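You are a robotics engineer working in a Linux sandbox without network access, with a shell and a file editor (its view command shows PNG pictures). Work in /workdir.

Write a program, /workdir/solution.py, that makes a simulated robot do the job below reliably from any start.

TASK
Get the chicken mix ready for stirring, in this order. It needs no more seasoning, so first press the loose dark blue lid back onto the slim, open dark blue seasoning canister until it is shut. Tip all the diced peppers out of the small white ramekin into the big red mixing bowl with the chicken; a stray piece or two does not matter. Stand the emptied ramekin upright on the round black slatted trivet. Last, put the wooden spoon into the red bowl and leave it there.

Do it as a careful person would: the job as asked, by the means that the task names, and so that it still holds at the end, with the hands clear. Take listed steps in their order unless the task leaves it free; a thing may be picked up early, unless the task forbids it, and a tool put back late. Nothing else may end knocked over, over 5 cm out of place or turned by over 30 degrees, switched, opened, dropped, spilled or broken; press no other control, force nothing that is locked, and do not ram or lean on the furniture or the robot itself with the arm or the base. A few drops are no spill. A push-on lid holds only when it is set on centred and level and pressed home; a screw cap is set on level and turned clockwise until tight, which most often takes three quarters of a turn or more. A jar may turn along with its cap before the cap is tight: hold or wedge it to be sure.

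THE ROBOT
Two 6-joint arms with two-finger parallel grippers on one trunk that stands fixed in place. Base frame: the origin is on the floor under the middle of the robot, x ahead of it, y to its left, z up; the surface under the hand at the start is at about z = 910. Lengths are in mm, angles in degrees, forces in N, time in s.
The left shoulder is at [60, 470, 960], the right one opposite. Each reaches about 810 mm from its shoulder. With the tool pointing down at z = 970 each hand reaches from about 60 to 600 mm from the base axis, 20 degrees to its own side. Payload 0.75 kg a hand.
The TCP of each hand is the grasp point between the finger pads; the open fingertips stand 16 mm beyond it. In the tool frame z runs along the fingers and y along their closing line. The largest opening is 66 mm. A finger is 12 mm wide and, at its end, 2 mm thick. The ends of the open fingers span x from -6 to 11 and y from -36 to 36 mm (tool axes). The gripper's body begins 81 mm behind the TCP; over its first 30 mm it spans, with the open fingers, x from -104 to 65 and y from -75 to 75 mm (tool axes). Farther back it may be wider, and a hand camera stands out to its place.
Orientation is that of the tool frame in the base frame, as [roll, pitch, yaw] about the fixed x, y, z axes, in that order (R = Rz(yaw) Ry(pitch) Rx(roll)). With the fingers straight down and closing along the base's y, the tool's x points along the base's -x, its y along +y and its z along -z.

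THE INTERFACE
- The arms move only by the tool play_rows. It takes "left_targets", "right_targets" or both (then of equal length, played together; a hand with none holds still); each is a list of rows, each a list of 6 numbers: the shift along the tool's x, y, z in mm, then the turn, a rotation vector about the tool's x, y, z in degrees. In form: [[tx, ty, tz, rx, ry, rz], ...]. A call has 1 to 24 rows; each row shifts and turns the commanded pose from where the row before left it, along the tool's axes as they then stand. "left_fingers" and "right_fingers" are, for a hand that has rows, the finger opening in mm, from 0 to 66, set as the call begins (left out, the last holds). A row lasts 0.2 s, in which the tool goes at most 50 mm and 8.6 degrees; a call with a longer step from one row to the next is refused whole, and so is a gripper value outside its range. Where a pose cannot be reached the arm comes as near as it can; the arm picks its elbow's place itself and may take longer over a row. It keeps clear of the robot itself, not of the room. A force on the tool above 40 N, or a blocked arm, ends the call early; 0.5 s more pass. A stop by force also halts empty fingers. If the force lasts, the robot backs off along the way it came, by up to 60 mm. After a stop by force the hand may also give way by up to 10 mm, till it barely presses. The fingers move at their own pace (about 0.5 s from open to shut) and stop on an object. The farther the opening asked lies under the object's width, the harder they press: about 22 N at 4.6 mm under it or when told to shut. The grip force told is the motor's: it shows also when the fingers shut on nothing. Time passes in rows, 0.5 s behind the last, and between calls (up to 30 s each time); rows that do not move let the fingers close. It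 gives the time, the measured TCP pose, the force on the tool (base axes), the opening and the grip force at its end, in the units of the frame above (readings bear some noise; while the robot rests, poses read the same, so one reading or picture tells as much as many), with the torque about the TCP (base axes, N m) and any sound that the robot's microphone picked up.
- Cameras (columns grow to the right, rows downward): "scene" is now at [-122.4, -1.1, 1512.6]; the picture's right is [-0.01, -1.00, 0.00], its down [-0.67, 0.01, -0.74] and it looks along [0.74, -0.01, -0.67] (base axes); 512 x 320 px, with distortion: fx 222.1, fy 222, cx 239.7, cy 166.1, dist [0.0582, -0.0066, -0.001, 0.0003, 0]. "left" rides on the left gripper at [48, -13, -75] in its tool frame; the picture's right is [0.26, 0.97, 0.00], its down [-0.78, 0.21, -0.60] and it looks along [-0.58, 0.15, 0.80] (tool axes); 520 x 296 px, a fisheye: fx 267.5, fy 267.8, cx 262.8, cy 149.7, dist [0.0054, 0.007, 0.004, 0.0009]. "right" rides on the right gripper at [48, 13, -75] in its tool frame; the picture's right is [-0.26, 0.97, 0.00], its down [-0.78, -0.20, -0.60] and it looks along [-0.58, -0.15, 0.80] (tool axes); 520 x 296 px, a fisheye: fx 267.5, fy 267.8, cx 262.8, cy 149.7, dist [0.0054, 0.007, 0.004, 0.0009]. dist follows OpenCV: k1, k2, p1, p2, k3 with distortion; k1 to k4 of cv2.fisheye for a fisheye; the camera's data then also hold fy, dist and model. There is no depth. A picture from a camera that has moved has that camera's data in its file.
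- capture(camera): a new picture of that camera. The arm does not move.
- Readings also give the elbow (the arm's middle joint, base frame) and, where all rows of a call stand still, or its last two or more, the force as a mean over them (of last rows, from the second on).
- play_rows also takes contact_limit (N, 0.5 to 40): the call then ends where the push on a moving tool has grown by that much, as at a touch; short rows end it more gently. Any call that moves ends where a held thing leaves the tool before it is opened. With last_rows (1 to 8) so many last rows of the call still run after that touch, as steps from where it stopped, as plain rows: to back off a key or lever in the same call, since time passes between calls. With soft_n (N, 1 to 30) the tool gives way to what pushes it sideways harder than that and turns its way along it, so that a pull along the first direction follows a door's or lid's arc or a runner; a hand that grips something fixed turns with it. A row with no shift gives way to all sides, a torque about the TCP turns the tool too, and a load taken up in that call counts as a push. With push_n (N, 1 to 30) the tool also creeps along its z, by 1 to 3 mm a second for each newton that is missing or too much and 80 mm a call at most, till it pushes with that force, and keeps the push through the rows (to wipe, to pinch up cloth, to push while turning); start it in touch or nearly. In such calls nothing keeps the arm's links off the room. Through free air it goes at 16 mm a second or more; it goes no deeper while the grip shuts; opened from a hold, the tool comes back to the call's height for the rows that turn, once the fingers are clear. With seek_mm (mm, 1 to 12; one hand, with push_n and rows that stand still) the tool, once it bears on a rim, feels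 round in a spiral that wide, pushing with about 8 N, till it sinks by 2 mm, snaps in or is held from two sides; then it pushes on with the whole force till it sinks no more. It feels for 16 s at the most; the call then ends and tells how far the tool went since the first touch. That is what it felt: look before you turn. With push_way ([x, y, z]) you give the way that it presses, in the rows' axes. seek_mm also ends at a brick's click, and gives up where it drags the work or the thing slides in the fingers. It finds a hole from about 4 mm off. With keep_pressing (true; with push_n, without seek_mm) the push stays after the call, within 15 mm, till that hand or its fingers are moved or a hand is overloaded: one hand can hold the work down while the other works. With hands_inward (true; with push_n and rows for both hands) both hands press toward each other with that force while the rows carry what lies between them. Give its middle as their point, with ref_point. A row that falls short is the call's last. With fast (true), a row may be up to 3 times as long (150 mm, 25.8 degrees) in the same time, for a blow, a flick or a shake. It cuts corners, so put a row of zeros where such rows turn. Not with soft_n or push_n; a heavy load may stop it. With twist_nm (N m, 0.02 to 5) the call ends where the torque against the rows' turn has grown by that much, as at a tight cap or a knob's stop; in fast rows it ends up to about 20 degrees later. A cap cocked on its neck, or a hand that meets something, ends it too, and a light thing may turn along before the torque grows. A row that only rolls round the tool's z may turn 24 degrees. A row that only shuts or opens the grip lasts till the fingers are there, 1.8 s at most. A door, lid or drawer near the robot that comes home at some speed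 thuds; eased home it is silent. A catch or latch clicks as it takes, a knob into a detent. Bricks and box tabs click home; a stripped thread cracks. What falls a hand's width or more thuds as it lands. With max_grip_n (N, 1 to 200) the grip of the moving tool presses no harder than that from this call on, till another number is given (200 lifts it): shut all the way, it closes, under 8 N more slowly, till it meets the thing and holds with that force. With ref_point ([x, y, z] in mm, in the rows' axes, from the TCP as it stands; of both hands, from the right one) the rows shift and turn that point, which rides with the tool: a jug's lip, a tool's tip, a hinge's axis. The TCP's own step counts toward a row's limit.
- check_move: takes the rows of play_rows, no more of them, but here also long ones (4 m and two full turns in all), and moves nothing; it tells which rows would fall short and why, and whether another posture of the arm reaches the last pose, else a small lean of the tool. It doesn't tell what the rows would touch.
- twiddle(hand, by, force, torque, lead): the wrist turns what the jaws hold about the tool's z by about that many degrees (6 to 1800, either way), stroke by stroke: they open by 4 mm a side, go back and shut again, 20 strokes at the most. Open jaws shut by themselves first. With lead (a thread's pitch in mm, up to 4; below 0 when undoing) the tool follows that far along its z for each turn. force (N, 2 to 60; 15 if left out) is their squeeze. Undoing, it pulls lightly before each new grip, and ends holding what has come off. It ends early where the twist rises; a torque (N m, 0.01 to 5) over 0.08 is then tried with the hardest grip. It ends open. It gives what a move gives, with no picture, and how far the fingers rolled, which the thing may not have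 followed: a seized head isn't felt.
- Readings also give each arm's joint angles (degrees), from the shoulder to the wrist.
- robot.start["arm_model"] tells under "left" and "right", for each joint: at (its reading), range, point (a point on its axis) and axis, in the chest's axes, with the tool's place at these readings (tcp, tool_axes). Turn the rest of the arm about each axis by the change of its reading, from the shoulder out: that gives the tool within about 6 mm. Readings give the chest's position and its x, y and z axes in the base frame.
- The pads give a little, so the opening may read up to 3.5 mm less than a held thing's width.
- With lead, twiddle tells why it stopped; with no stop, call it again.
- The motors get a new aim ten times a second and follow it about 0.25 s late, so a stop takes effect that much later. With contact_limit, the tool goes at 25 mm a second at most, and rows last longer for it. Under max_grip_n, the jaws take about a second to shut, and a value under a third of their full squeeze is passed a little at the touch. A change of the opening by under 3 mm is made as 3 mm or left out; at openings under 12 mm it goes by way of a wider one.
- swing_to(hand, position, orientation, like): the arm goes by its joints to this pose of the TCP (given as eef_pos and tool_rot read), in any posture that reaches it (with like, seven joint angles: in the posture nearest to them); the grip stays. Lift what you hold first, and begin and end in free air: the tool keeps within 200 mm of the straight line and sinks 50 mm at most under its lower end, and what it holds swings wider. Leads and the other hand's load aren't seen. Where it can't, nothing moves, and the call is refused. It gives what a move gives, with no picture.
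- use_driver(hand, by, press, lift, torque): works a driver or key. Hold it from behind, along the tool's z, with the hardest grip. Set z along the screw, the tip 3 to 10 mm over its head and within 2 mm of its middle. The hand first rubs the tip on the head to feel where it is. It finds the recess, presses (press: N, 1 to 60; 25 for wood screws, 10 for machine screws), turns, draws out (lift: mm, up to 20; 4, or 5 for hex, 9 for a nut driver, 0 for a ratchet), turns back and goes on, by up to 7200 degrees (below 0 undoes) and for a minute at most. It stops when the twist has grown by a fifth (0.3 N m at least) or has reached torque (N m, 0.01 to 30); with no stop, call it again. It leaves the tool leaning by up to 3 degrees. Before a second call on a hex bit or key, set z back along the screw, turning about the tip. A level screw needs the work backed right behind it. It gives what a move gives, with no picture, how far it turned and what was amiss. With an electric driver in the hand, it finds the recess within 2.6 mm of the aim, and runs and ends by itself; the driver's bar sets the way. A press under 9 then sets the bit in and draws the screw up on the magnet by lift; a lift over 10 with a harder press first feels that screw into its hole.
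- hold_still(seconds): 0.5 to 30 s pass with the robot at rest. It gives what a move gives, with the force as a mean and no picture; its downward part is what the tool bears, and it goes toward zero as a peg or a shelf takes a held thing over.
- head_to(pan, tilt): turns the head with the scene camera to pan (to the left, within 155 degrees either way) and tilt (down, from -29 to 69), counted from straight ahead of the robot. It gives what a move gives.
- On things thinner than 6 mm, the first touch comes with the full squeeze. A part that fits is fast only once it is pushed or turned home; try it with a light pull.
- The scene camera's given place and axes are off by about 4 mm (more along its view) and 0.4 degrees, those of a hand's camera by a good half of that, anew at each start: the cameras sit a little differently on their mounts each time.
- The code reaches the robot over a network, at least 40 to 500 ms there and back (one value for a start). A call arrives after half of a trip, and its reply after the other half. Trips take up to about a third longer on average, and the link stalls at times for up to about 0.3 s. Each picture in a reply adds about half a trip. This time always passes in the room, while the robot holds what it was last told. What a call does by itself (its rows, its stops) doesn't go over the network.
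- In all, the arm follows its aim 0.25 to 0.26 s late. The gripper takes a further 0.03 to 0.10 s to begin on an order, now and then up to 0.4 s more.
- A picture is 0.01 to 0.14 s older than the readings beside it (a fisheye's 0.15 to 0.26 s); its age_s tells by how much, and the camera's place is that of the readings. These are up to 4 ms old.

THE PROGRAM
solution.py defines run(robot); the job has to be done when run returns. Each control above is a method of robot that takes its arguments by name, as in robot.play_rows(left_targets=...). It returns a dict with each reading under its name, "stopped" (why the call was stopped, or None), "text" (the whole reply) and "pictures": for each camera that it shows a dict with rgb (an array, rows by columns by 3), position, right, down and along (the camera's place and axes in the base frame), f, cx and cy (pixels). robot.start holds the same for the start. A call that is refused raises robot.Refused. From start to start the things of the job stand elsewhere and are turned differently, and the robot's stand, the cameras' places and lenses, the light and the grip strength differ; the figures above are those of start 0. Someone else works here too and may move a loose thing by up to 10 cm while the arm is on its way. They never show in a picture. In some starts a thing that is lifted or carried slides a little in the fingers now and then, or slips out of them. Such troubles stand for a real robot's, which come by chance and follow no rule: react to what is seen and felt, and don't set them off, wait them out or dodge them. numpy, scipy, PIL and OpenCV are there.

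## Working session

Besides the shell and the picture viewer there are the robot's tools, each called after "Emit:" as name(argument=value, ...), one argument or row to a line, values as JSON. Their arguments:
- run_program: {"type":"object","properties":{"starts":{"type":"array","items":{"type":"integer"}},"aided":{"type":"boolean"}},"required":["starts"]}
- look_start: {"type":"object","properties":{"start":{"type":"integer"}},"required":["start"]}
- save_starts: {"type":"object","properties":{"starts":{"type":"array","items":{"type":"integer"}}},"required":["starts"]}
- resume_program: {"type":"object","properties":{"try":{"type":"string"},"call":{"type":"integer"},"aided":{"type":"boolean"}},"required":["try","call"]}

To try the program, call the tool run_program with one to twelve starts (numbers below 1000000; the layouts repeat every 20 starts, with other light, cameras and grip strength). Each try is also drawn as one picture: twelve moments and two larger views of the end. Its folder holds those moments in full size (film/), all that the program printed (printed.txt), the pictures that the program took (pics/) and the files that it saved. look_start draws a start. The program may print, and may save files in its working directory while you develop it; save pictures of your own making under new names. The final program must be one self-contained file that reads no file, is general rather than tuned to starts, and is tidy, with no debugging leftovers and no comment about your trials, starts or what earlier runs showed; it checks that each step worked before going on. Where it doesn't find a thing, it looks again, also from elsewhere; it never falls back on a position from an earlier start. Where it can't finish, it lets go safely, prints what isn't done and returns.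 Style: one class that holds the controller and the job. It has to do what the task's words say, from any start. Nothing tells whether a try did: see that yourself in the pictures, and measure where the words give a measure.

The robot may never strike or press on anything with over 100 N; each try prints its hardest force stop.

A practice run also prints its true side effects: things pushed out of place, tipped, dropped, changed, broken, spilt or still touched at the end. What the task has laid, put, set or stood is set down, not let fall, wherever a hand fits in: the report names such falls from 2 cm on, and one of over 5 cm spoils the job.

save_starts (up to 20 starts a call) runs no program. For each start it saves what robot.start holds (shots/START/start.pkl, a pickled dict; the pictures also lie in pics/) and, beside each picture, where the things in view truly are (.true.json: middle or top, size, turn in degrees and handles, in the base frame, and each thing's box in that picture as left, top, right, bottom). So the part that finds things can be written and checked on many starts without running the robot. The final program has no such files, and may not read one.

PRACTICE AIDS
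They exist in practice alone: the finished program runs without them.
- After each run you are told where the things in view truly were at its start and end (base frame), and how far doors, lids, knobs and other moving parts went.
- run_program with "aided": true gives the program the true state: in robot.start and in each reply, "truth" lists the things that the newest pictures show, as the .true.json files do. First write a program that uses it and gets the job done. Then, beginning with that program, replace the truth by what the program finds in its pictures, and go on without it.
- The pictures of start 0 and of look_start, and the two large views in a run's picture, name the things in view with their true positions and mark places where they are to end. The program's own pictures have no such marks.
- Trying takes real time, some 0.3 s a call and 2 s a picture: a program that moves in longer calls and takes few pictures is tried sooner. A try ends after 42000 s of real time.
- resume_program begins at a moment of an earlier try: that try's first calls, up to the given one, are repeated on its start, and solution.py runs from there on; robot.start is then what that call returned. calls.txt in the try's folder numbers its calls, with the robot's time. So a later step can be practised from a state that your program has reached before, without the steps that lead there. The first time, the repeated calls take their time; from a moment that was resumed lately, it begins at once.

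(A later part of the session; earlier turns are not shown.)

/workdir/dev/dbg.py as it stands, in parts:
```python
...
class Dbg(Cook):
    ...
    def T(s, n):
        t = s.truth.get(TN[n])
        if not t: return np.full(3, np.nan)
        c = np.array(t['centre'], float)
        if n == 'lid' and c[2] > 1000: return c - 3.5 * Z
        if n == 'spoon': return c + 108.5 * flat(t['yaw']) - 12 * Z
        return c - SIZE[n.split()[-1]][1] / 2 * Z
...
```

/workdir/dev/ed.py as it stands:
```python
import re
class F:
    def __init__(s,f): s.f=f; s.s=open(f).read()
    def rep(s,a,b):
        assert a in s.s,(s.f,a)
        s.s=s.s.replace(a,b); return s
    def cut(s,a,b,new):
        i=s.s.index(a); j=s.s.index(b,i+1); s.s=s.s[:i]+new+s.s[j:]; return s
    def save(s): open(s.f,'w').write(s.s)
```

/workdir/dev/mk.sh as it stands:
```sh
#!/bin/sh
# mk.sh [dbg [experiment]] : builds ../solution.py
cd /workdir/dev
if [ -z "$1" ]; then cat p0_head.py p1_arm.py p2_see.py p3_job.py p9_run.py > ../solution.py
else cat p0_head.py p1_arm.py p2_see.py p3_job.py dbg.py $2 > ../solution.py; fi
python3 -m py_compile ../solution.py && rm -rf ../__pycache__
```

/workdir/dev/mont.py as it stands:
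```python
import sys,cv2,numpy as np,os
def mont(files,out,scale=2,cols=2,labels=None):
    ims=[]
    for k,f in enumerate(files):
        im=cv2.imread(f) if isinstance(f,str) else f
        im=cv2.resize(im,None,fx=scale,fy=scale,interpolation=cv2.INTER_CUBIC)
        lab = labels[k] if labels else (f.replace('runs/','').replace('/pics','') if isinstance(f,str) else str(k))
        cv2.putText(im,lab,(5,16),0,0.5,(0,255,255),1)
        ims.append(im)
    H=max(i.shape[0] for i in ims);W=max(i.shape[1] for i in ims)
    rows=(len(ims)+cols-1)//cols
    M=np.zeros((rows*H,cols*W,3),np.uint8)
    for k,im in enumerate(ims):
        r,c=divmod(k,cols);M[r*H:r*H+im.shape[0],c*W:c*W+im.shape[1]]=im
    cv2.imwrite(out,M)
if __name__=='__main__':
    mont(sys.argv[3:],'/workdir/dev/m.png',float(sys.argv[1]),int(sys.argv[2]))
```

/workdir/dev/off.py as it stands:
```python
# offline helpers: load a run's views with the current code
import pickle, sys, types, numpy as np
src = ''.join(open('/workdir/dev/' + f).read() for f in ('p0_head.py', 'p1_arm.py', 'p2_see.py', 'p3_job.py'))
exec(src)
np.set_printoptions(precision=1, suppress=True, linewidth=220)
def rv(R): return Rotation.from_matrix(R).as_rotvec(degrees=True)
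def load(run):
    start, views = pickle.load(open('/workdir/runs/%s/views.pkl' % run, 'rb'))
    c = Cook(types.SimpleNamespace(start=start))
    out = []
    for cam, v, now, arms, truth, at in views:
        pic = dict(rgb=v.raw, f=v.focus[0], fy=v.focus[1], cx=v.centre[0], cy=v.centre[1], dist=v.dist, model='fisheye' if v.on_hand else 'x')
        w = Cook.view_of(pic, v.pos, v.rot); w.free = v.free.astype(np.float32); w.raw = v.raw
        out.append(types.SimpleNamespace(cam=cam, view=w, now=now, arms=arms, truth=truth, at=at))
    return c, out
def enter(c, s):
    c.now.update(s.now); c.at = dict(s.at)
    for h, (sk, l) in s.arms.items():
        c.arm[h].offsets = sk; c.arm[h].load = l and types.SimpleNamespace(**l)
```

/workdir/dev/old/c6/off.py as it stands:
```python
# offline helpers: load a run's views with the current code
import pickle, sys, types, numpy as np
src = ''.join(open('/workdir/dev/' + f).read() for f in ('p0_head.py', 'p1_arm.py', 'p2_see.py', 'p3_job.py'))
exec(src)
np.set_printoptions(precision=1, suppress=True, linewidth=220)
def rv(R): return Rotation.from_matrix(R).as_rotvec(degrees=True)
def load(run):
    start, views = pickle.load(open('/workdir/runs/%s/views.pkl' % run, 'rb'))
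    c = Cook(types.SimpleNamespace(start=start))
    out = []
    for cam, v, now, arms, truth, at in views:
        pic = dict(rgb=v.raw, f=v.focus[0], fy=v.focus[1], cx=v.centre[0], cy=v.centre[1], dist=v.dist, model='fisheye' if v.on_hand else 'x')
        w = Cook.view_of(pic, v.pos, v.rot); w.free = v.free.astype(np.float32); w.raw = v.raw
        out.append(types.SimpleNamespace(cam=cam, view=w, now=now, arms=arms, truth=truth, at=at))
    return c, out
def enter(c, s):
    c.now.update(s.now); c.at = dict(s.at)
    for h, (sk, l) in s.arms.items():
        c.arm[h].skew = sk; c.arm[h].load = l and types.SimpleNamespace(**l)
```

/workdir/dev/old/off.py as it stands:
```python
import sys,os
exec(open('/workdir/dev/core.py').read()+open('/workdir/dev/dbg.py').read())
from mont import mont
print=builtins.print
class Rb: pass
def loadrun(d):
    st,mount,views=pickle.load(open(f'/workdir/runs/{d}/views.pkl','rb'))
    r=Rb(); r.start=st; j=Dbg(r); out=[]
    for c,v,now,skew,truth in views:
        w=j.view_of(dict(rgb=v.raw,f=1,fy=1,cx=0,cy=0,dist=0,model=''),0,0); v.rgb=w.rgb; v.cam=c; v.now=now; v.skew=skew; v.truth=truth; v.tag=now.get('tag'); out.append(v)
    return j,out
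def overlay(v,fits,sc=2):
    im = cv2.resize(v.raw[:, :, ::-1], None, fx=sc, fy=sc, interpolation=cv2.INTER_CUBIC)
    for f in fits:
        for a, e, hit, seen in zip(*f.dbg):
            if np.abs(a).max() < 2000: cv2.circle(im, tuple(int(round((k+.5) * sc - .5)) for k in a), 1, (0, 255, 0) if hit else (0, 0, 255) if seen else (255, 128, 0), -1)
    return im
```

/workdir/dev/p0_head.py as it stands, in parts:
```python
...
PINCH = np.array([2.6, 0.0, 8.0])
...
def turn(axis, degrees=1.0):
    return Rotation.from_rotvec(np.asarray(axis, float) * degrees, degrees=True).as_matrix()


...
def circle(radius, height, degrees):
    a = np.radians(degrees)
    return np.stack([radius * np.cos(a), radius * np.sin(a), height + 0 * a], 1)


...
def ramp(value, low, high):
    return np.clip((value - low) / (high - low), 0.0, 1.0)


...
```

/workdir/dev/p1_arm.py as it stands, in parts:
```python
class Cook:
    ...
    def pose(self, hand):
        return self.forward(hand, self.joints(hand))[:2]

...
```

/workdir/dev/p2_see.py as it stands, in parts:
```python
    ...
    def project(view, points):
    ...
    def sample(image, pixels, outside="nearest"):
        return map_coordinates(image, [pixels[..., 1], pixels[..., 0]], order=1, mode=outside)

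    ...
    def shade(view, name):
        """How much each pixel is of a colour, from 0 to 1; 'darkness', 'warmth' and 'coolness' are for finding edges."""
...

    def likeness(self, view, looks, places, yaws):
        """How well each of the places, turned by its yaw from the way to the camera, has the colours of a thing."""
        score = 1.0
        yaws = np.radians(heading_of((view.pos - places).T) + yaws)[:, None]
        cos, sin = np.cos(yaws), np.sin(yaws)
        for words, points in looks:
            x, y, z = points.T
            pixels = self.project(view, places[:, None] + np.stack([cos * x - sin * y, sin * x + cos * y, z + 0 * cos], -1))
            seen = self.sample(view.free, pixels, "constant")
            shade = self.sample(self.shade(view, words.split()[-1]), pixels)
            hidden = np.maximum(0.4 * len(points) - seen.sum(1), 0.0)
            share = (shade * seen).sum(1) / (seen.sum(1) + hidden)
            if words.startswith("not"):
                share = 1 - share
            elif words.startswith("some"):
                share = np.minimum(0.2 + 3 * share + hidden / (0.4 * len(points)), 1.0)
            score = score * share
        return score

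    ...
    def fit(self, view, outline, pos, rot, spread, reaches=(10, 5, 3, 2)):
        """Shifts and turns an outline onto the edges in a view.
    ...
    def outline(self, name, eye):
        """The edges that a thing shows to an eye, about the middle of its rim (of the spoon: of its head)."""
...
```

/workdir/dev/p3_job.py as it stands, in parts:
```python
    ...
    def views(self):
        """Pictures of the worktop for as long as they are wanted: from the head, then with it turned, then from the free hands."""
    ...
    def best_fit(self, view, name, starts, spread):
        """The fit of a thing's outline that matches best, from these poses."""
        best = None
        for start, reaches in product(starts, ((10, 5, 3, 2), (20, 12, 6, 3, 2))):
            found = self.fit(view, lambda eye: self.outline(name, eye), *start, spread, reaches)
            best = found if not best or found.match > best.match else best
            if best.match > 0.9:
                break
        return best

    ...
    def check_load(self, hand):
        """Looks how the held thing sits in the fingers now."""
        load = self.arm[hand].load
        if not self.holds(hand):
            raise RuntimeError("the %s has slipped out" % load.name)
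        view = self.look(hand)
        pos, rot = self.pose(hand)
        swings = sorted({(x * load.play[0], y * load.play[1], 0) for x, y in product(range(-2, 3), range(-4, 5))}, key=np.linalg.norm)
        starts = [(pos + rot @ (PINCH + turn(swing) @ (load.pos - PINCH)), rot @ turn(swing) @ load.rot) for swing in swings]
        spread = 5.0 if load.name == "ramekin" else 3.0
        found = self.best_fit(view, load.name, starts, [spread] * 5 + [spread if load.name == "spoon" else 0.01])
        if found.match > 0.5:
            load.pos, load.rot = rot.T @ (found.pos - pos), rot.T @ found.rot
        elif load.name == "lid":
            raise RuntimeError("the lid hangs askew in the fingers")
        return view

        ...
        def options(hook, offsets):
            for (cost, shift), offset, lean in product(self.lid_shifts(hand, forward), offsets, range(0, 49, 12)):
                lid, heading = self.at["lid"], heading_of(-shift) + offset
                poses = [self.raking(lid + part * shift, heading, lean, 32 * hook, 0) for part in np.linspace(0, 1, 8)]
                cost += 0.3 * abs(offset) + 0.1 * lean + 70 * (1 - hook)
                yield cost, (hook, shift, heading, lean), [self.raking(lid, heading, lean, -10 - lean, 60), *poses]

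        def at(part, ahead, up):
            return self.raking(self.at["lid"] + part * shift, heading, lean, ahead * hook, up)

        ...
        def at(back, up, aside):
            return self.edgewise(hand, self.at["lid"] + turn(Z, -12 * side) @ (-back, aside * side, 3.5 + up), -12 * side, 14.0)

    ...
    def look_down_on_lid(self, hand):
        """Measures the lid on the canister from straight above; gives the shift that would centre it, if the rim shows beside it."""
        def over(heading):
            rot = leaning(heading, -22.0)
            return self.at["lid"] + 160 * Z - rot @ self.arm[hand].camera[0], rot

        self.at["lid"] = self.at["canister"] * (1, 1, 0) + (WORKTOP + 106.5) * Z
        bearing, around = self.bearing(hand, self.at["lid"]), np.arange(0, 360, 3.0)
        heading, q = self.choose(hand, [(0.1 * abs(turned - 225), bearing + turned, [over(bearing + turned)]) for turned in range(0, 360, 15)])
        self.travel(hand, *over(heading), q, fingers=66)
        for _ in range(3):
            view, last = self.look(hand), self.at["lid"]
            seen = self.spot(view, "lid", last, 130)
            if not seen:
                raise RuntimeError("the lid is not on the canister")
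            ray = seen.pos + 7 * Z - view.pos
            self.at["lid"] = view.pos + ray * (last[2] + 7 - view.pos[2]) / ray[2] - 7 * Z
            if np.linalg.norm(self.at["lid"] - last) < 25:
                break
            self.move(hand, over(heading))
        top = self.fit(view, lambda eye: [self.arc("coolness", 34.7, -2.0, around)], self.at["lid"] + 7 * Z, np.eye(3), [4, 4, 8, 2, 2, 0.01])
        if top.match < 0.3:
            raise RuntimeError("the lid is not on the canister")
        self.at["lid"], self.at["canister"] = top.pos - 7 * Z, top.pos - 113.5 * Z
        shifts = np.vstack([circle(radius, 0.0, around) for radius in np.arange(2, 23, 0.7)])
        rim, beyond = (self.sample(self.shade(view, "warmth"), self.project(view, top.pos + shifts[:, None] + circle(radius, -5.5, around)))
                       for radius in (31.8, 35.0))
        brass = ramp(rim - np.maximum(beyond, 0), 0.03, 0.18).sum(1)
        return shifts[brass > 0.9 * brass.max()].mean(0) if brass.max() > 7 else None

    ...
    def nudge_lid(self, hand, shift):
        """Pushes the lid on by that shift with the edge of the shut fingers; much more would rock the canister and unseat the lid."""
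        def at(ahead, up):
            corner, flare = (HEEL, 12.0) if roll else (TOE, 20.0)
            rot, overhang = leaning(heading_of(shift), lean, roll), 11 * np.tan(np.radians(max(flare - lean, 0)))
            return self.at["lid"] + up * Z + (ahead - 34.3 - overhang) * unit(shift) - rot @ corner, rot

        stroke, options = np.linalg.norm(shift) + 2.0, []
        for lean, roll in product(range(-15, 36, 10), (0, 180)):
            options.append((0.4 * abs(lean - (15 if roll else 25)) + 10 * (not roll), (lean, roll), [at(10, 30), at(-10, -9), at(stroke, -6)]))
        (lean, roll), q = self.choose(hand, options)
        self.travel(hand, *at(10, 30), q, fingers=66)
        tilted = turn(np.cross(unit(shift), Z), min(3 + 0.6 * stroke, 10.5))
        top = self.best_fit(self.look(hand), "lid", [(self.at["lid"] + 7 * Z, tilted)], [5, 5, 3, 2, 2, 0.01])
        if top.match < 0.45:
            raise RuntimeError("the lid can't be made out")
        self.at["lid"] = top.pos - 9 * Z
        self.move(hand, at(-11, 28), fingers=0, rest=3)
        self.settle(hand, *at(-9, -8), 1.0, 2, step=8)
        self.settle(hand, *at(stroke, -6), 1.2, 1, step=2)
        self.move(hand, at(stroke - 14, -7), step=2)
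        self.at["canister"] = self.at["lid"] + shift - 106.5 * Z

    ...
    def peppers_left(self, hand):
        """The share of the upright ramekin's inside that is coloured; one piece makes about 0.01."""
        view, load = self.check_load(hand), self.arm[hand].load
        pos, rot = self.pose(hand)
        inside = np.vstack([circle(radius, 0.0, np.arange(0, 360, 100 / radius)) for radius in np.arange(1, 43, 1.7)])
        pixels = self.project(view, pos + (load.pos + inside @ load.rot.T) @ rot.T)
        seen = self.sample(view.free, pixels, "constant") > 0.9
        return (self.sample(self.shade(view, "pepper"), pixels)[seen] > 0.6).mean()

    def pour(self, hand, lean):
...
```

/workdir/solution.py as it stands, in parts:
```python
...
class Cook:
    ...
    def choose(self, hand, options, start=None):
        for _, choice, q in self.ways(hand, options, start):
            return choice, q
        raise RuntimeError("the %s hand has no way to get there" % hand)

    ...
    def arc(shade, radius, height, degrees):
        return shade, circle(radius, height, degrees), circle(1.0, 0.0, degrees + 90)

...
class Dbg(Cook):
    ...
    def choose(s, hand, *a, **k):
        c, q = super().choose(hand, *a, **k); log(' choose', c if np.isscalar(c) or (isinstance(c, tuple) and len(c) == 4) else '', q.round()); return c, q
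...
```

```bash
cd /workdir; grep -E "load|POUR|pepp|PRINT|grip" runs/082_start1001/log.txt | cut -c1-220; python3 dev/mont.py 0.5 3 runs/082_start1001/d05_held.jpg runs/082_start1001/d08_held.jpg runs/082_start1001/d09_held.jpg runs/082_start1001/d11_held.jpg runs/082_start1001/d12_held.jpg runs/082_start1001/d14_held.jpg runs/082_start1001/d15_held.jpg runs/082_start1001/d17_ramekin.jpg runs/082_start1001/d22_held.jpg runs/082_start1001/d27_held.jpg runs/082_start1001/d31_held.jpg runs/082_start1001/d32_held.jpg
```

```text
 grip choice [-65.   1.] [  37.  -27.  133. -147.  -37.  -47.] 0.5s
 grip 0      c16 t=21 pos [311.2 171.1 962.9] lead [ 2.4  4.7 -2.9] F [ 2.9  0.3 10.2] w 6.1 g 28.0 q [  42  -11  134 -131  -20  -64]
 load v5 ramekin [  1.1 -44.1   2.7] tilt [5.1 4.6] at [347.3 187.9 972.5] w 6.1 g 27.7 match 1.00/2 | true ramekin [352.0, 190.0, 945.0] tilt 8 yaw -86.0 
POUR 97
 load v8 ramekin [  1.6 -44.4   3.7] tilt [4.7 7.1] at [ 364.5   -8.5 1103.8] w 5.4 g 28.1 match 1.00/1 | true ramekin [372.0, -7.0, 1075.0] tilt 9 yaw -96.0 
 load v9 ramekin [  4.5 -45.1  -4.2] tilt [-9.7 13.9] at [ 364.6   -4.1 1112.5] w 3.5 g 28.3 match 0.72/90 | true ramekin [381.0, -26.0, 1079.0] tilt 46 yaw -105.0 
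 peppers 0.877
POUR 120
 load v11 ramekin [  9.6 -47.5   0.6] tilt [ 0.2 -1.9] at [ 384.7  -38.3 1111.4] w 3.5 g 28.1 match 0.66/90 | true ramekin [397.0, -54.0, 1077.0] tilt 45 yaw -105.0 
 load v12 ramekin [  7.2 -44.6  -4.1] tilt [-2.4  6.4] at [ 381.   -33.5 1113.3] w 3.5 g 27.7 match 0.64/90 | true ramekin [398.0, -55.0, 1079.0] tilt 50 yaw -108.0 
 peppers 0.275
POUR 130
 load v14 ramekin [  8.1 -44.7  -6.7] tilt [-3.4  6.4] at [ 381.1  -29.5 1107.9] w 3.5 g 28.7 match 0.73/90 | true ramekin [399.0, -52.0, 1071.0] tilt 50 yaw -108.0 
 load v15 ramekin [  6.4 -45.2  -6.8] tilt [4.7 6. ] at [ 380.5  -28.2 1108.7] w 3.5 g 28.1 match 0.76/90 | true ramekin [399.0, -53.0, 1075.0] tilt 53 yaw -110.0 
 peppers 0.110
PRINT could not tip: peppers are still in the ramekin
 grip 18     c63 t=135 pos [312.3 171.9 965.5] lead [ 3.8  4.2 -1.8] F [-1.6 -0.8  6.7] w 17.9 g 0.1 q [  42  -11  134 -131  -20  -63]
 grip choice [-64.   1.] [  37.  -28.  134. -147.  -37.  -47.] 0.5s
PRINT could not tip: the ramekin is not where it was
 grip choice [-68.   1.] [  42.  -21.  128. -147.  -35.  -47.] 0.4s
 grip 0      c92 t=182 pos [311.3 130.9 963.1] lead [ 2.7  4.2 -2.9] F [-1.1  0.2  3.3] w 6.7 g 28.0 q [  47   -5  128 -133  -20  -61]
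 load v22 ramekin [  5.6 -44.4   0.9] tilt [-0.2  2.8] at [351.6 144.2 980. ] w 5.4 g 28.0 match 1.00/1 | true ramekin [359.0, 148.0, 952.0] tilt 4 yaw -110.0 
PRINT could not tip: stopped in row 5 (left hand): the held thing left the tool; the commanded pose is now the measured one
 grip 18     c97 t=189 pos [ 308.7  131.2 1045.2] lead [ 4.7  5.7 -1.1] F [-1.2  0.1  0.8] w 17.9 g 0.0 q [  47  -12  117 -152  -35  -39]
 grip choice [-68.   1.] [  42.  -21.  129. -147.  -35.  -47.] 0.5s
 grip 0      c118 t=220 pos [278.4 117.9 962.7] lead [ 3.5  4.8 -2.3] F [ 3.5  0.7 10.2] w 5.8 g 28.5 q [  53   -7  130 -141  -17  -48]
 load v27 ramekin [  3.5 -44.    0.4] tilt [2.3 2.3] at [317.9 132.7 980.2] w 5.4 g 27.7 match 1.00/1 | true ramekin [324.0, 135.0, 952.0] tilt 4 yaw -165.0 
POUR 97
 load v30 ramekin [  3.4 -44.    0.5] tilt [2.8 2.2] at [ 362.7   -3.4 1106.4] w 5.4 g 28.3 match 1.00/1 | true ramekin [371.0, 1.0, 1078.0] tilt 4 yaw -169.0 
 load v31 ramekin [  3.2 -44.1   1.1] tilt [2.6 4.1] at [ 364.    -3.8 1105.5] w 5.1 g 28.4 match 1.00/1 | true ramekin [373.0, 0.0, 1077.0] tilt 6 yaw -170.0 
 peppers 0.000
 load v32 ramekin [  3.  -44.    0.7] tilt [2.7 4.8] at [ 363.5   -3.2 1105.8] w 5.1 g 28.1 match 1.00/1 | true ramekin [372.0, 0.0, 1077.0] tilt 6 yaw -170.0 
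 load v35 ramekin [  2.8 -44.1   0.6] tilt [1.1 0.1] at [ 334.3  356.3 1009.4] w 5.1 g 28.1 match 1.00/1 | true ramekin [338.0, 361.0, 981.0] tilt 1 yaw -170.0 
 grip 18     c155 t=279 pos [291.1 344.2 981.1] lead [1.8 3.6 4.8] F [ 2.  -1.2  1.6] w 18.2 g 0.1 q [   2  -29  142 -135  -57  -93]
```

View /workdir/dev/m.png

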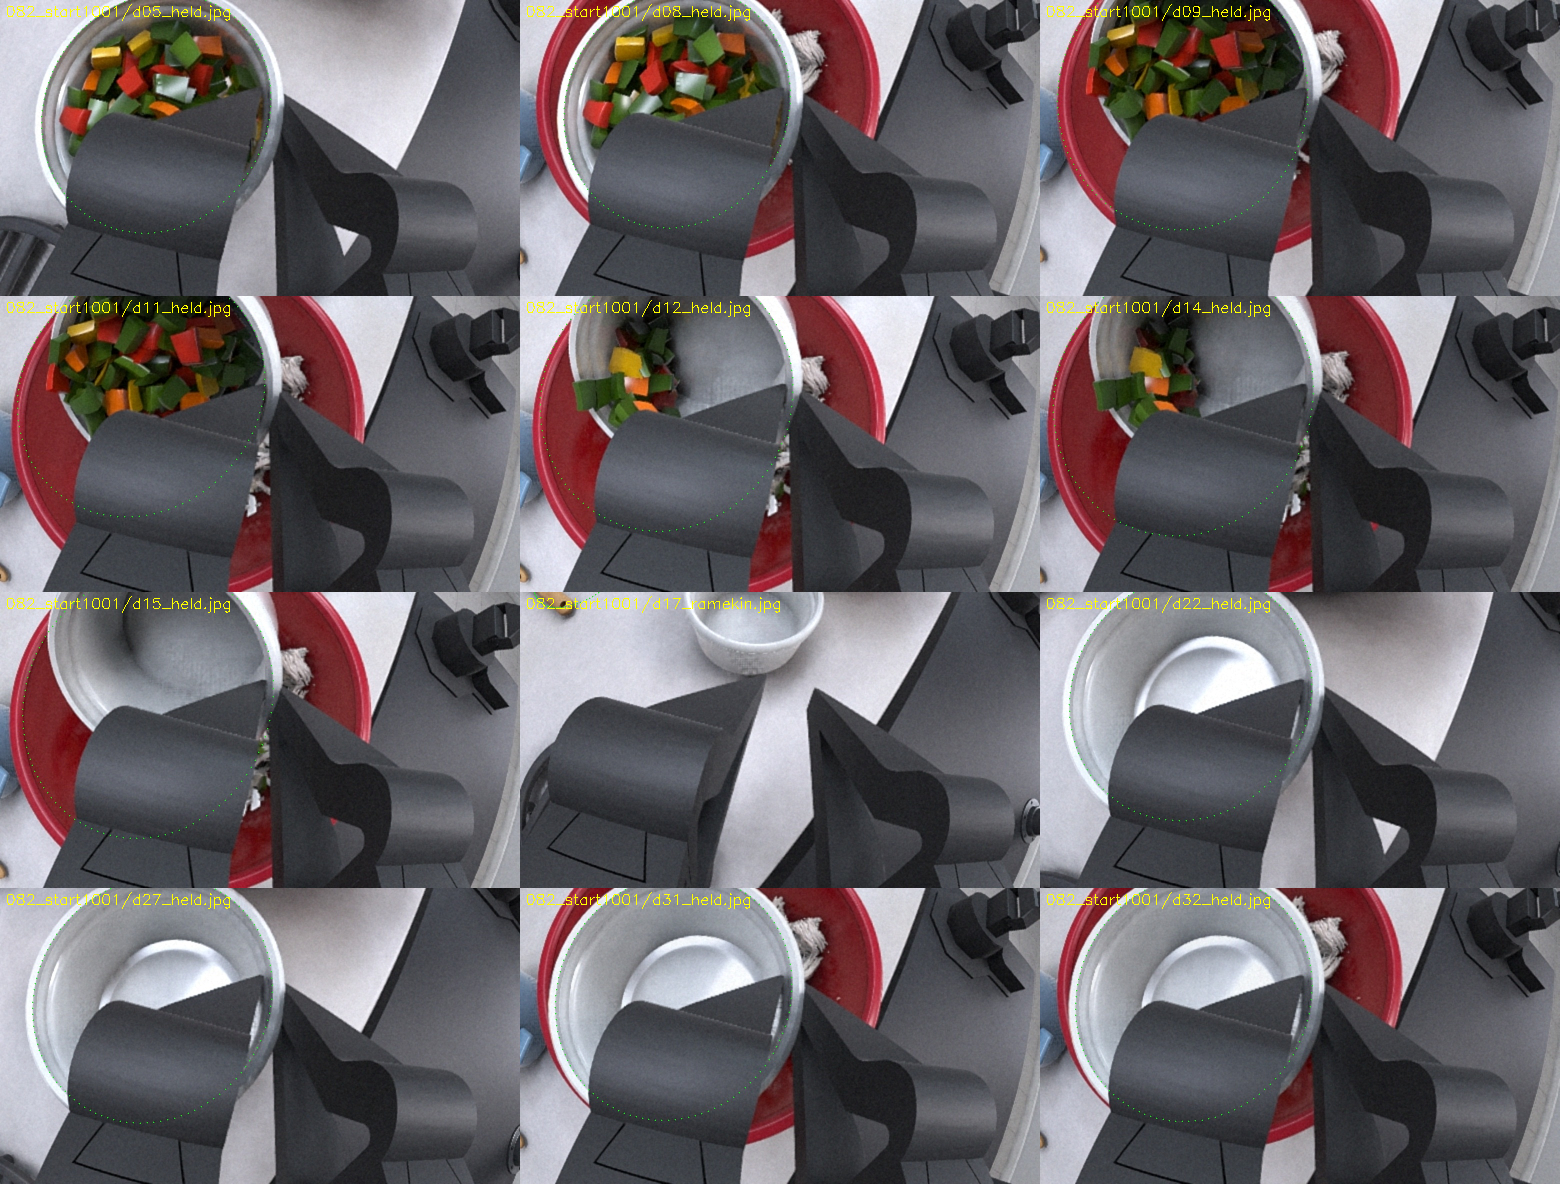

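```bash
cd /workdir/dev; cat > t_sw2.py <<'EOF'
exec(open('off.py').read())
import cv2, time
c,V=load('082_start1001')
base=V[9].arms['left'][1]
ims=[]
for i in (9,11,12,14,15):
    s=V[i]; enter(c,s); view=s.view; pos,rot=c.pose('left'); load=types.SimpleNamespace(**base)
    res=[]
    t=time.time()
    for y in range(-7,8):
      for x in (-1,0,1):
       for dz in (0,):
        sw=(9*x,10*y,0)
        st=(pos+rot@(PINCH+turn(sw)@(load.pos-PINCH)),rot@turn(sw)@load.rot)
        f=c.best_fit(view,'ramekin',[st],[5]*5+[.01]); R=rot.T@f.rot
        px=c.project(view,f.pos+circle(46.6,0,np.arange(0,360,3.))@f.rot.T); seen=c.sample(view.free,px,'constant')>.9
        pale=c.sample(c.shade(view,'pale'),px)[seen].mean()
        res.append((f.match,pale,sw,f,np.degrees(np.arctan2(R[0,2],-R[2,2])),57*R[1,2]))
    res.sort(key=lambda r:-r[0]*r[1])
    print(i,time.time()-t)
    for r in res[:4]: print('   %.2f %.2f'%r[:2],r[2],rot.T@(r[3].pos-pos),'alpha %.0f side %.0f'%r[4:], 'tilt %.0f'%np.degrees(np.arccos(r[3].rot[2,2])))
    f=res[0][3]
    im=cv2.resize(view.raw[:,:,::-1],None,fx=2,fy=2,interpolation=cv2.INTER_CUBIC)[:400,:700].copy()
    for r,h,col in ((44.2,0,(0,255,0)),(49,-1,(255,255,0)),(36,-52,(0,0,255))):
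        for a in c.project(view,f.pos+circle(r,h,np.arange(0,360,4.))@f.rot.T): cv2.circle(im,tuple(int(round(k*2+.5)) for k in a),1,col,-1)
    ims.append(im)
ims.append(ims[0]*0)
cv2.imwrite('m.png',np.vstack([np.hstack(ims[:2]),np.hstack(ims[2:4]),np.hstack(ims[4:])]))
EOF
python3 t_sw2.py
```

```text
9 1.1790292263031006
   0.61 0.66 (0, 40, 0) [  0.8 -45.   10.2] alpha -1 side -6 tilt 45
   0.53 0.73 (9, 30, 0) [  1.9 -45.   -2.6] alpha 12 side 5 tilt 32
   0.56 0.62 (0, 30, 0) [  0.5 -44.9   5.7] alpha 8 side -6 tilt 36
   0.42 0.71 (9, 40, 0) [ -1.5 -43.5  -3.9] alpha -1 side 4 tilt 45
11 1.1729743480682373
   0.63 0.90 (9, 0, 0) [  7.5 -46.8  -5.6] alpha 40 side -2 tilt 5
   0.59 0.92 (9, -10, 0) [  8.8 -47.2  -4.6] alpha 46 side -2 tilt 3
   0.56 0.65 (0, 40, 0) [  0.7 -44.8   8.7] alpha 1 side -7 tilt 44
   0.39 0.81 (9, 10, 0) [  3.1 -43.3  -6.8] alpha 30 side 3 tilt 14
12 1.1944639682769775
   0.83 0.88 (0, 40, 0) [  2.  -43.4   7.9] alpha -4 side -6 tilt 48
   0.64 0.90 (0, 50, 0) [  0.6 -42.3   6.7] alpha -8 side -6 tilt 52
   0.56 0.95 (9, -10, 0) [  9.6 -45.   -3.5] alpha 48 side 0 tilt 4
   0.58 0.86 (-9, 50, 0) [  1.9 -43.9  11.4] alpha -7 side -12 tilt 52
14 1.1764600276947021
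   0.81 0.90 (0, 50, 0) [  1.9 -43.5   8.9] alpha -4 side -5 tilt 49
   0.81 0.88 (0, 40, 0) [  2.1 -43.5   8.2] alpha -4 side -6 tilt 48
   0.56 0.84 (-9, 30, 0) [ -0.2 -42.3  10. ] alpha 8 side -13 tilt 38
   0.53 0.83 (-9, 50, 0) [  2.  -43.6  11. ] alpha -8 side -13 tilt 53
15 1.1719586849212646
   0.92 1.00 (0, 40, 0) [  2.  -43.4   8.4] alpha -8 side -5 tilt 52
   0.81 1.00 (-9, 40, 0) [  2.  -42.3   9.5] alpha -6 side -12 tilt 51
   0.75 1.00 (-9, 50, 0) [  1.1 -43.3  10.7] alpha -7 side -12 tilt 52
   0.72 1.00 (0, 50, 0) [  0.7 -42.4   6.4] alpha -11 side -6 tilt 55
```

View /workdir/dev/m.png

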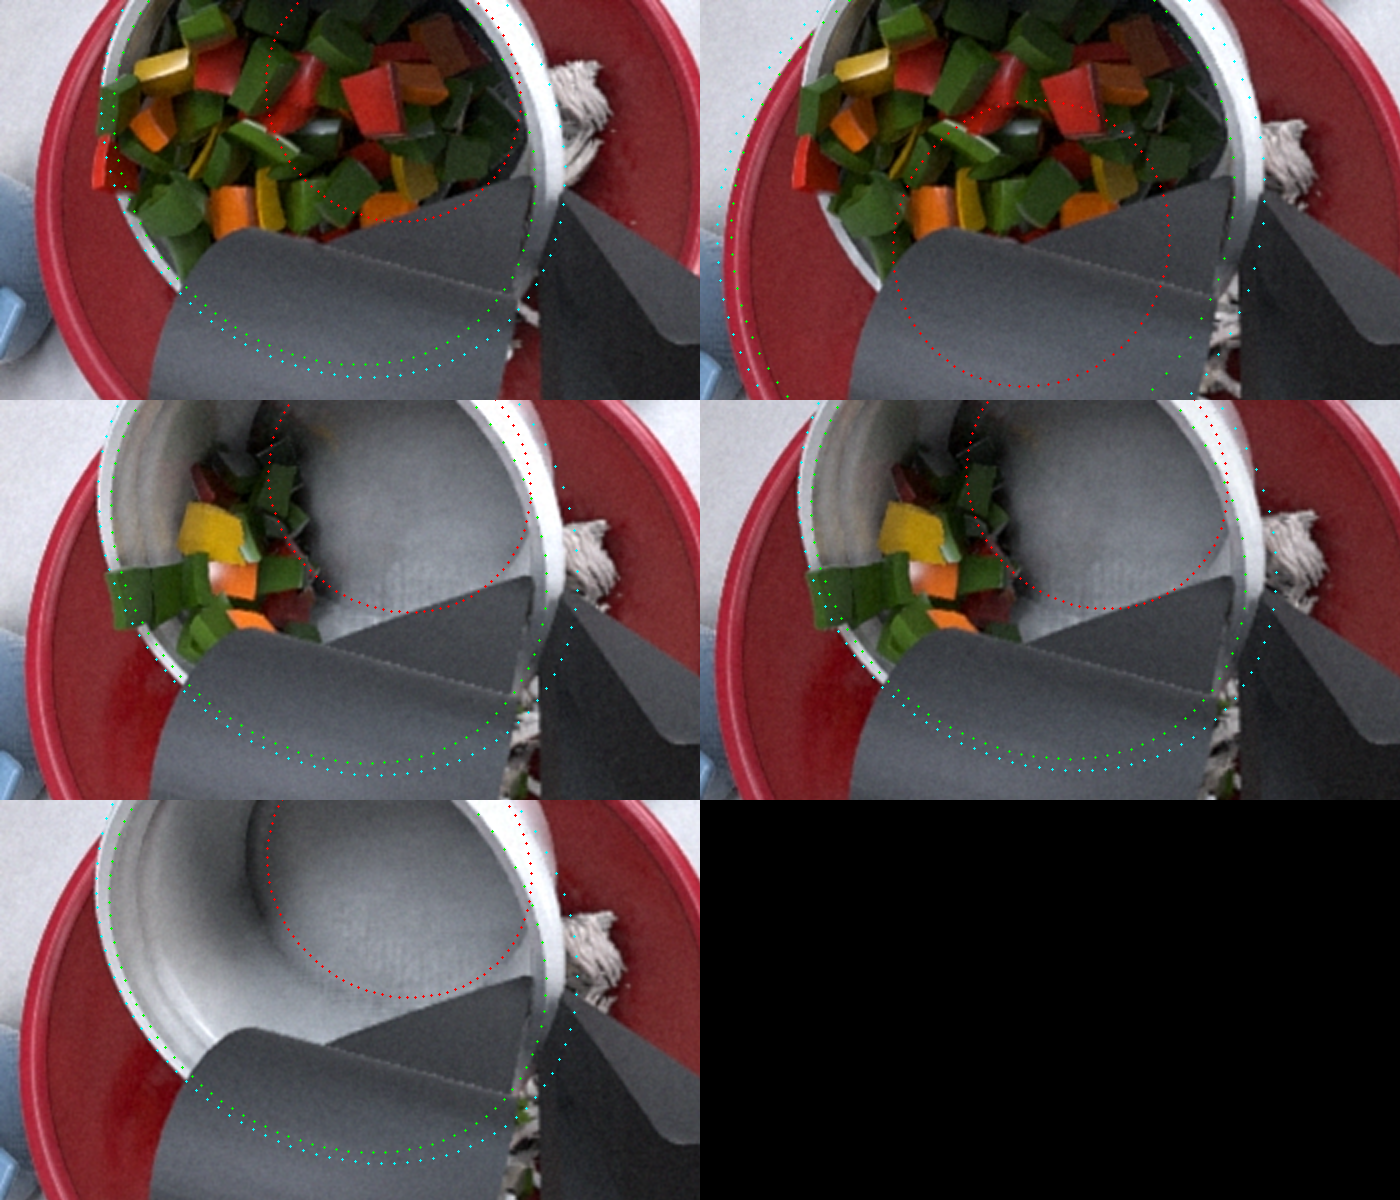

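```bash
cd /workdir/dev; cat > t_sw3.py <<'EOF'
exec(open('off.py').read())
import cv2, time, glob, os, sys
runs=[os.path.basename(os.path.dirname(p)) for p in sorted(glob.glob('../runs/08[12]_*/views.pkl')+glob.glob('../runs/07[6-9]_*/views.pkl'))]
for run in runs:
    c,V=load(run); out=[]; keep=None
    for i,s in enumerate(V):
        l=s.arms['left'][1]
        if not l or l['name']!='ramekin': keep=None
        if s.cam!='left' or not l or l['name']!='ramekin': continue
        enter(c,s); view=s.view; pos,rot=c.pose('left'); ld=keep or types.SimpleNamespace(**l)
        swings=sorted({(x*9,y*10,0) for x,y in product(range(-2,3),range(-5,6))},key=np.linalg.norm)
        best=None
        for sw,re in product(swings,((10,5,3,2),(20,12,6,3,2))):
            f=c.fit(view,lambda e:c.outline('ramekin',e),pos+rot@(PINCH+turn(sw)@(ld.pos-PINCH)),rot@turn(sw)@ld.rot,[5]*5+[.01],re)
            px=c.project(view,f.pos+circle(41,0,np.arange(0,360,3.))@f.rot.T); seen=c.sample(view.free,px,'constant')
            f.red=(c.sample(c.shade(view,'red'),px)*seen).sum()/max(seen.sum(),1)
            f.s=f.match*(1-ramp(f.red,.15,.8))
            if not best or f.s>best.s: best=f
            if best.s>.9: break
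        if best.s>.5: ld.pos,ld.rot=rot.T@(best.pos-pos),rot.T@best.rot
        keep=ld
        out.append('%.2f/r%.2f %d|%d'%(best.s,best.red,np.degrees(np.arccos(best.rot[2,2])),s.truth['ramekin']['tilt']))
    if out: print(run,'  '.join(out))
EOF
python3 t_sw3.py
```

```text
076_start1000 1.00/r0.00 5|5  0.98/r0.00 5|5  0.95/r0.00 137|138  0.97/r0.00 137|138  0.93/r0.00 6|4  0.97/r0.00 3|2  1.00/r0.00 0|0
076_start1001 1.00/r0.00 5|7  0.10/r0.00 56|0  1.00/r0.00 5|6  1.00/r0.00 5|6  0.86/r0.00 118|125  0.81/r0.00 117|125  0.94/r0.00 18|17  0.92/r0.00 1|3  0.94/r0.00 1|2
082_start10 0.98/r0.00 7|8  1.00/r0.00 8|9  1.00/r0.00 26|26  0.97/r0.00 26|26  0.97/r0.00 29|31  1.00/r0.00 28|31  1.00/r0.00 11|11
082_start1001 1.00/r0.00 6|8  1.00/r0.00 8|9  0.61/r0.11 45|46  0.64/r0.11 44|45  0.83/r0.00 49|50  0.81/r0.00 49|50  0.92/r0.00 52|53  1.00/r0.00 2|4  1.00/r0.00 3|4  1.00/r0.00 3|4  1.00/r0.00 4|6  1.00/r0.00 5|6  1.00/r0.00 1|1
082_start17 1.00/r0.06 6|7  1.00/r0.07 10|10  1.00/r0.00 9|11  1.00/r0.00 9|11  1.00/r0.00 12|13  1.00/r0.00 12|13  0.96/r0.00 0|0
082_start22 1.00/r0.00 4|6  1.00/r0.00 5|5  1.00/r0.00 4|5  1.00/r0.00 4|5  1.00/r0.00 5|5  1.00/r0.00 5|5  1.00/r0.00 0|1
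082_start74 0.97/r0.00 6|8  0.97/r0.00 10|12  0.86/r0.00 11|11  0.86/r0.00 11|11  0.72/r0.00 15|15  0.78/r0.00 16|15  0.83/r0.00 2|1
```

```bash
cd /workdir/dev; python3 - <<'EOF'
from ed import *
F('p2_see.py').rep('''    def likeness(self''','''    def share(self, view, shade, points):
        """The share of the points in view that are clearly of a colour."""
        pixels = self.project(view, points)
        seen = self.sample(view.free, pixels, "constant") > 0.9
        return (self.sample(self.shade(view, shade), pixels)[seen] > 0.6).sum() / max(seen.sum(), 1)

    def likeness(self''').save()
F('p3_job.py').rep('''*start, spread, reaches)
''','''*start, spread, reaches)
            if name == "ramekin":  # the bowl's rim can pass for the ramekin's, but it is red inside
                inside = found.pos + circle(41, 0, np.arange(0, 360, 3.0)) @ found.rot.T
                found.match *= 1 - ramp(self.share(view, "red", inside), 0.2, 0.8)
''').rep('''        pixels = self.project(view, pos + (load.pos + inside @ load.rot.T) @ rot.T)
        seen = self.sample(view.free, pixels, "constant") > 0.9
        return (self.sample(self.shade(view, "pepper"), pixels)[seen] > 0.6).mean()
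''','''        return self.share(view, "pepper", pos + (load.pos + inside @ load.rot.T) @ rot.T)
''').rep('range(-4, 5))}','range(-5, 6))}').save()
EOF
./mk.sh; awk 'length>130{print FILENAME": "FNR": "length}' p0_head.py p1_arm.py p2_see.py p3_job.py; for f in p0_head.py p1_arm.py p2_see.py p3_job.py p9_run.py; do echo "$f: head $(head -c 20 $f | od -c | head -1) tail $(tail -c 4 $f | od -c | head -1)"; done
cat > t_sight_red.py <<'EOF'
exec(open('off.py').read())
import glob, os
# how red is the ring inside the rim for full ramekins standing on the worktop, seen by the hand?
worst=[]
for p in sorted(glob.glob('../runs/0[678]*/views.pkl')):
    run=os.path.basename(os.path.dirname(p))
    try: c,V=load(run)
    except Exception as e: continue
    for i,s in enumerate(V):
        if s.cam!='left' or 'ramekin' not in s.at or 'ramekin' not in s.truth or s.arms['left'][1]: continue
        t=np.array(s.truth['ramekin']['centre'],float)
        if np.linalg.norm(s.view.pos-t)>260: continue
        f=c.fit(s.view,lambda e:c.outline('ramekin',e),t+29*Z,np.eye(3),[10,10,10,3,3,.01],(20,12,6,3,2))
        if f.match>.7: worst.append((round(c.share(s.view,'red',f.pos+circle(41,0,np.arange(0,360,3.))@f.rot.T),2),run,i))
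worst.sort(reverse=True); print(len(worst),worst[:10])
EOF
timeout 500 python3 t_sight_red.py
```

```text
p0_head.py: 111: 131
p1_arm.py: 256: 137
p2_see.py: 31: 138
p3_job.py: 4: 131
p3_job.py: 91: 132
p3_job.py: 109: 132
p3_job.py: 130: 134
p3_job.py: 204: 136
p3_job.py: 215: 131
p3_job.py: 243: 132
p3_job.py: 357: 133
p3_job.py: 364: 143
p3_job.py: 376: 142
p3_job.py: 381: 140
p3_job.py: 394: 131
p3_job.py: 409: 134
p3_job.py: 417: 143
p3_job.py: 480: 135
p3_job.py: 592: 131
p3_job.py: 607: 137
p0_head.py: head 0000000   "   "   "   G   e   t   s       t   h   e       c   h   i   c tail 0000000   }  \n  \n  \n
p1_arm.py: head 0000000   c   l   a   s   s       C   o   o   k   :  \n                 tail 0000000   6   )  \n  \n
p2_see.py: head 0000000                   #       -   -   -   -   -   -   -   -   -   - tail 0000000   o   t  \n  \n
p3_job.py: head 0000000                   #       -   -   -   -   -   -   -   -   -   - tail 0000000   e   "   )  \n
p9_run.py: head 0000000   d   e   f       r   u   n   (   r   o   b   o   t   )   :  \n tail 0000000   n   (   )  \n
110 [(np.float64(0.06), '064_start75', 22), (np.float64(0.05), '072_start82', 14), (np.float64(0.05), '072_start82', 13), (np.float64(0.05), '064_start65', 22), (np.float64(0.04), '064_start76', 27), (np.float64(0.04), '064_start65', 23), (np.float64(0.03), '082_start17', 4), (np.float64(0.03), '064_start77', 25), (np.float64(0.02), '072_start82', 11), (np.float64(0.01), '082_start17', 3)]
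```

```bash
cd /workdir/dev; python3 - <<'EOF'
from ed import *
f=F('p3_job.py')
f.rep('''        heading, q = self.choose(hand, [(0.1 * abs(turned - 225), bearing + turned, [over(bearing + turned)]) for turned in range(0, 360, 15)])
''','''        options = [(0.1 * abs(turned - 225), bearing + turned, [over(bearing + turned)]) for turned in range(0, 360, 15)]
        heading, q = self.choose(hand, options)
''').rep('''        top = self.fit(view, lambda eye: [self.arc("coolness", 34.7, -2.0, around)], self.at["lid"] + 7 * Z, np.eye(3), [4, 4, 8, 2, 2, 0.01])
''','''        edges = [self.arc("coolness", 34.7, -2.0, around)]
        top = self.fit(view, lambda eye: edges, self.at["lid"] + 7 * Z, np.eye(3), [4, 4, 8, 2, 2, 0.01])
''').rep('''        rim, beyond = (self.sample(self.shade(view, "warmth"), self.project(view, top.pos + shifts[:, None] + circle(radius, -5.5, around)))
''','''        centres = top.pos + shifts[:, None]
        rim, beyond = (self.sample(self.shade(view, "warmth"), self.project(view, centres + circle(radius, -5.5, around)))
''').rep('''            options.append((0.4 * abs(lean - (15 if roll else 25)) + 10 * (not roll), (lean, roll), [at(10, 30), at(-10, -9), at(stroke, -6)]))
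''','''            cost = 0.4 * abs(lean - (15 if roll else 25)) + 10 * (not roll)
            options.append((cost, (lean, roll), [at(10, 30), at(-10, -9), at(stroke, -6)]))
''').save()
g=F('p9_run.py'); g.s='\n\n'+g.s; g.save()
EOF
./mk.sh; tail -15 ../solution.py; wc ../solution.py; python3 -m pyflakes ../solution.py 2>&1 | head; cp ../solution.py old/clean_c12a.py
```

```text
                print("could not %s: %s" % (words, trouble))
                self.clear_hands()
        return False

    def run(self):
        steps = [("shut the canister", self.shut_canister), ("tip the peppers into the bowl", self.tip_peppers),
                 ("stand the ramekin on the trivet", self.stand_ramekin), ("put the spoon into the bowl", self.lay_spoon)]
        while steps and self.attempt(*steps[0]):
            steps.pop(0)
        self.clear_hands()
        print("not done: " + "; ".join(words for words, _ in steps) if steps else "done")


def run(robot):
    Cook(robot).run()
 1287  8783 70796 ../solution.py
python3.13: No module named pyflakes
```

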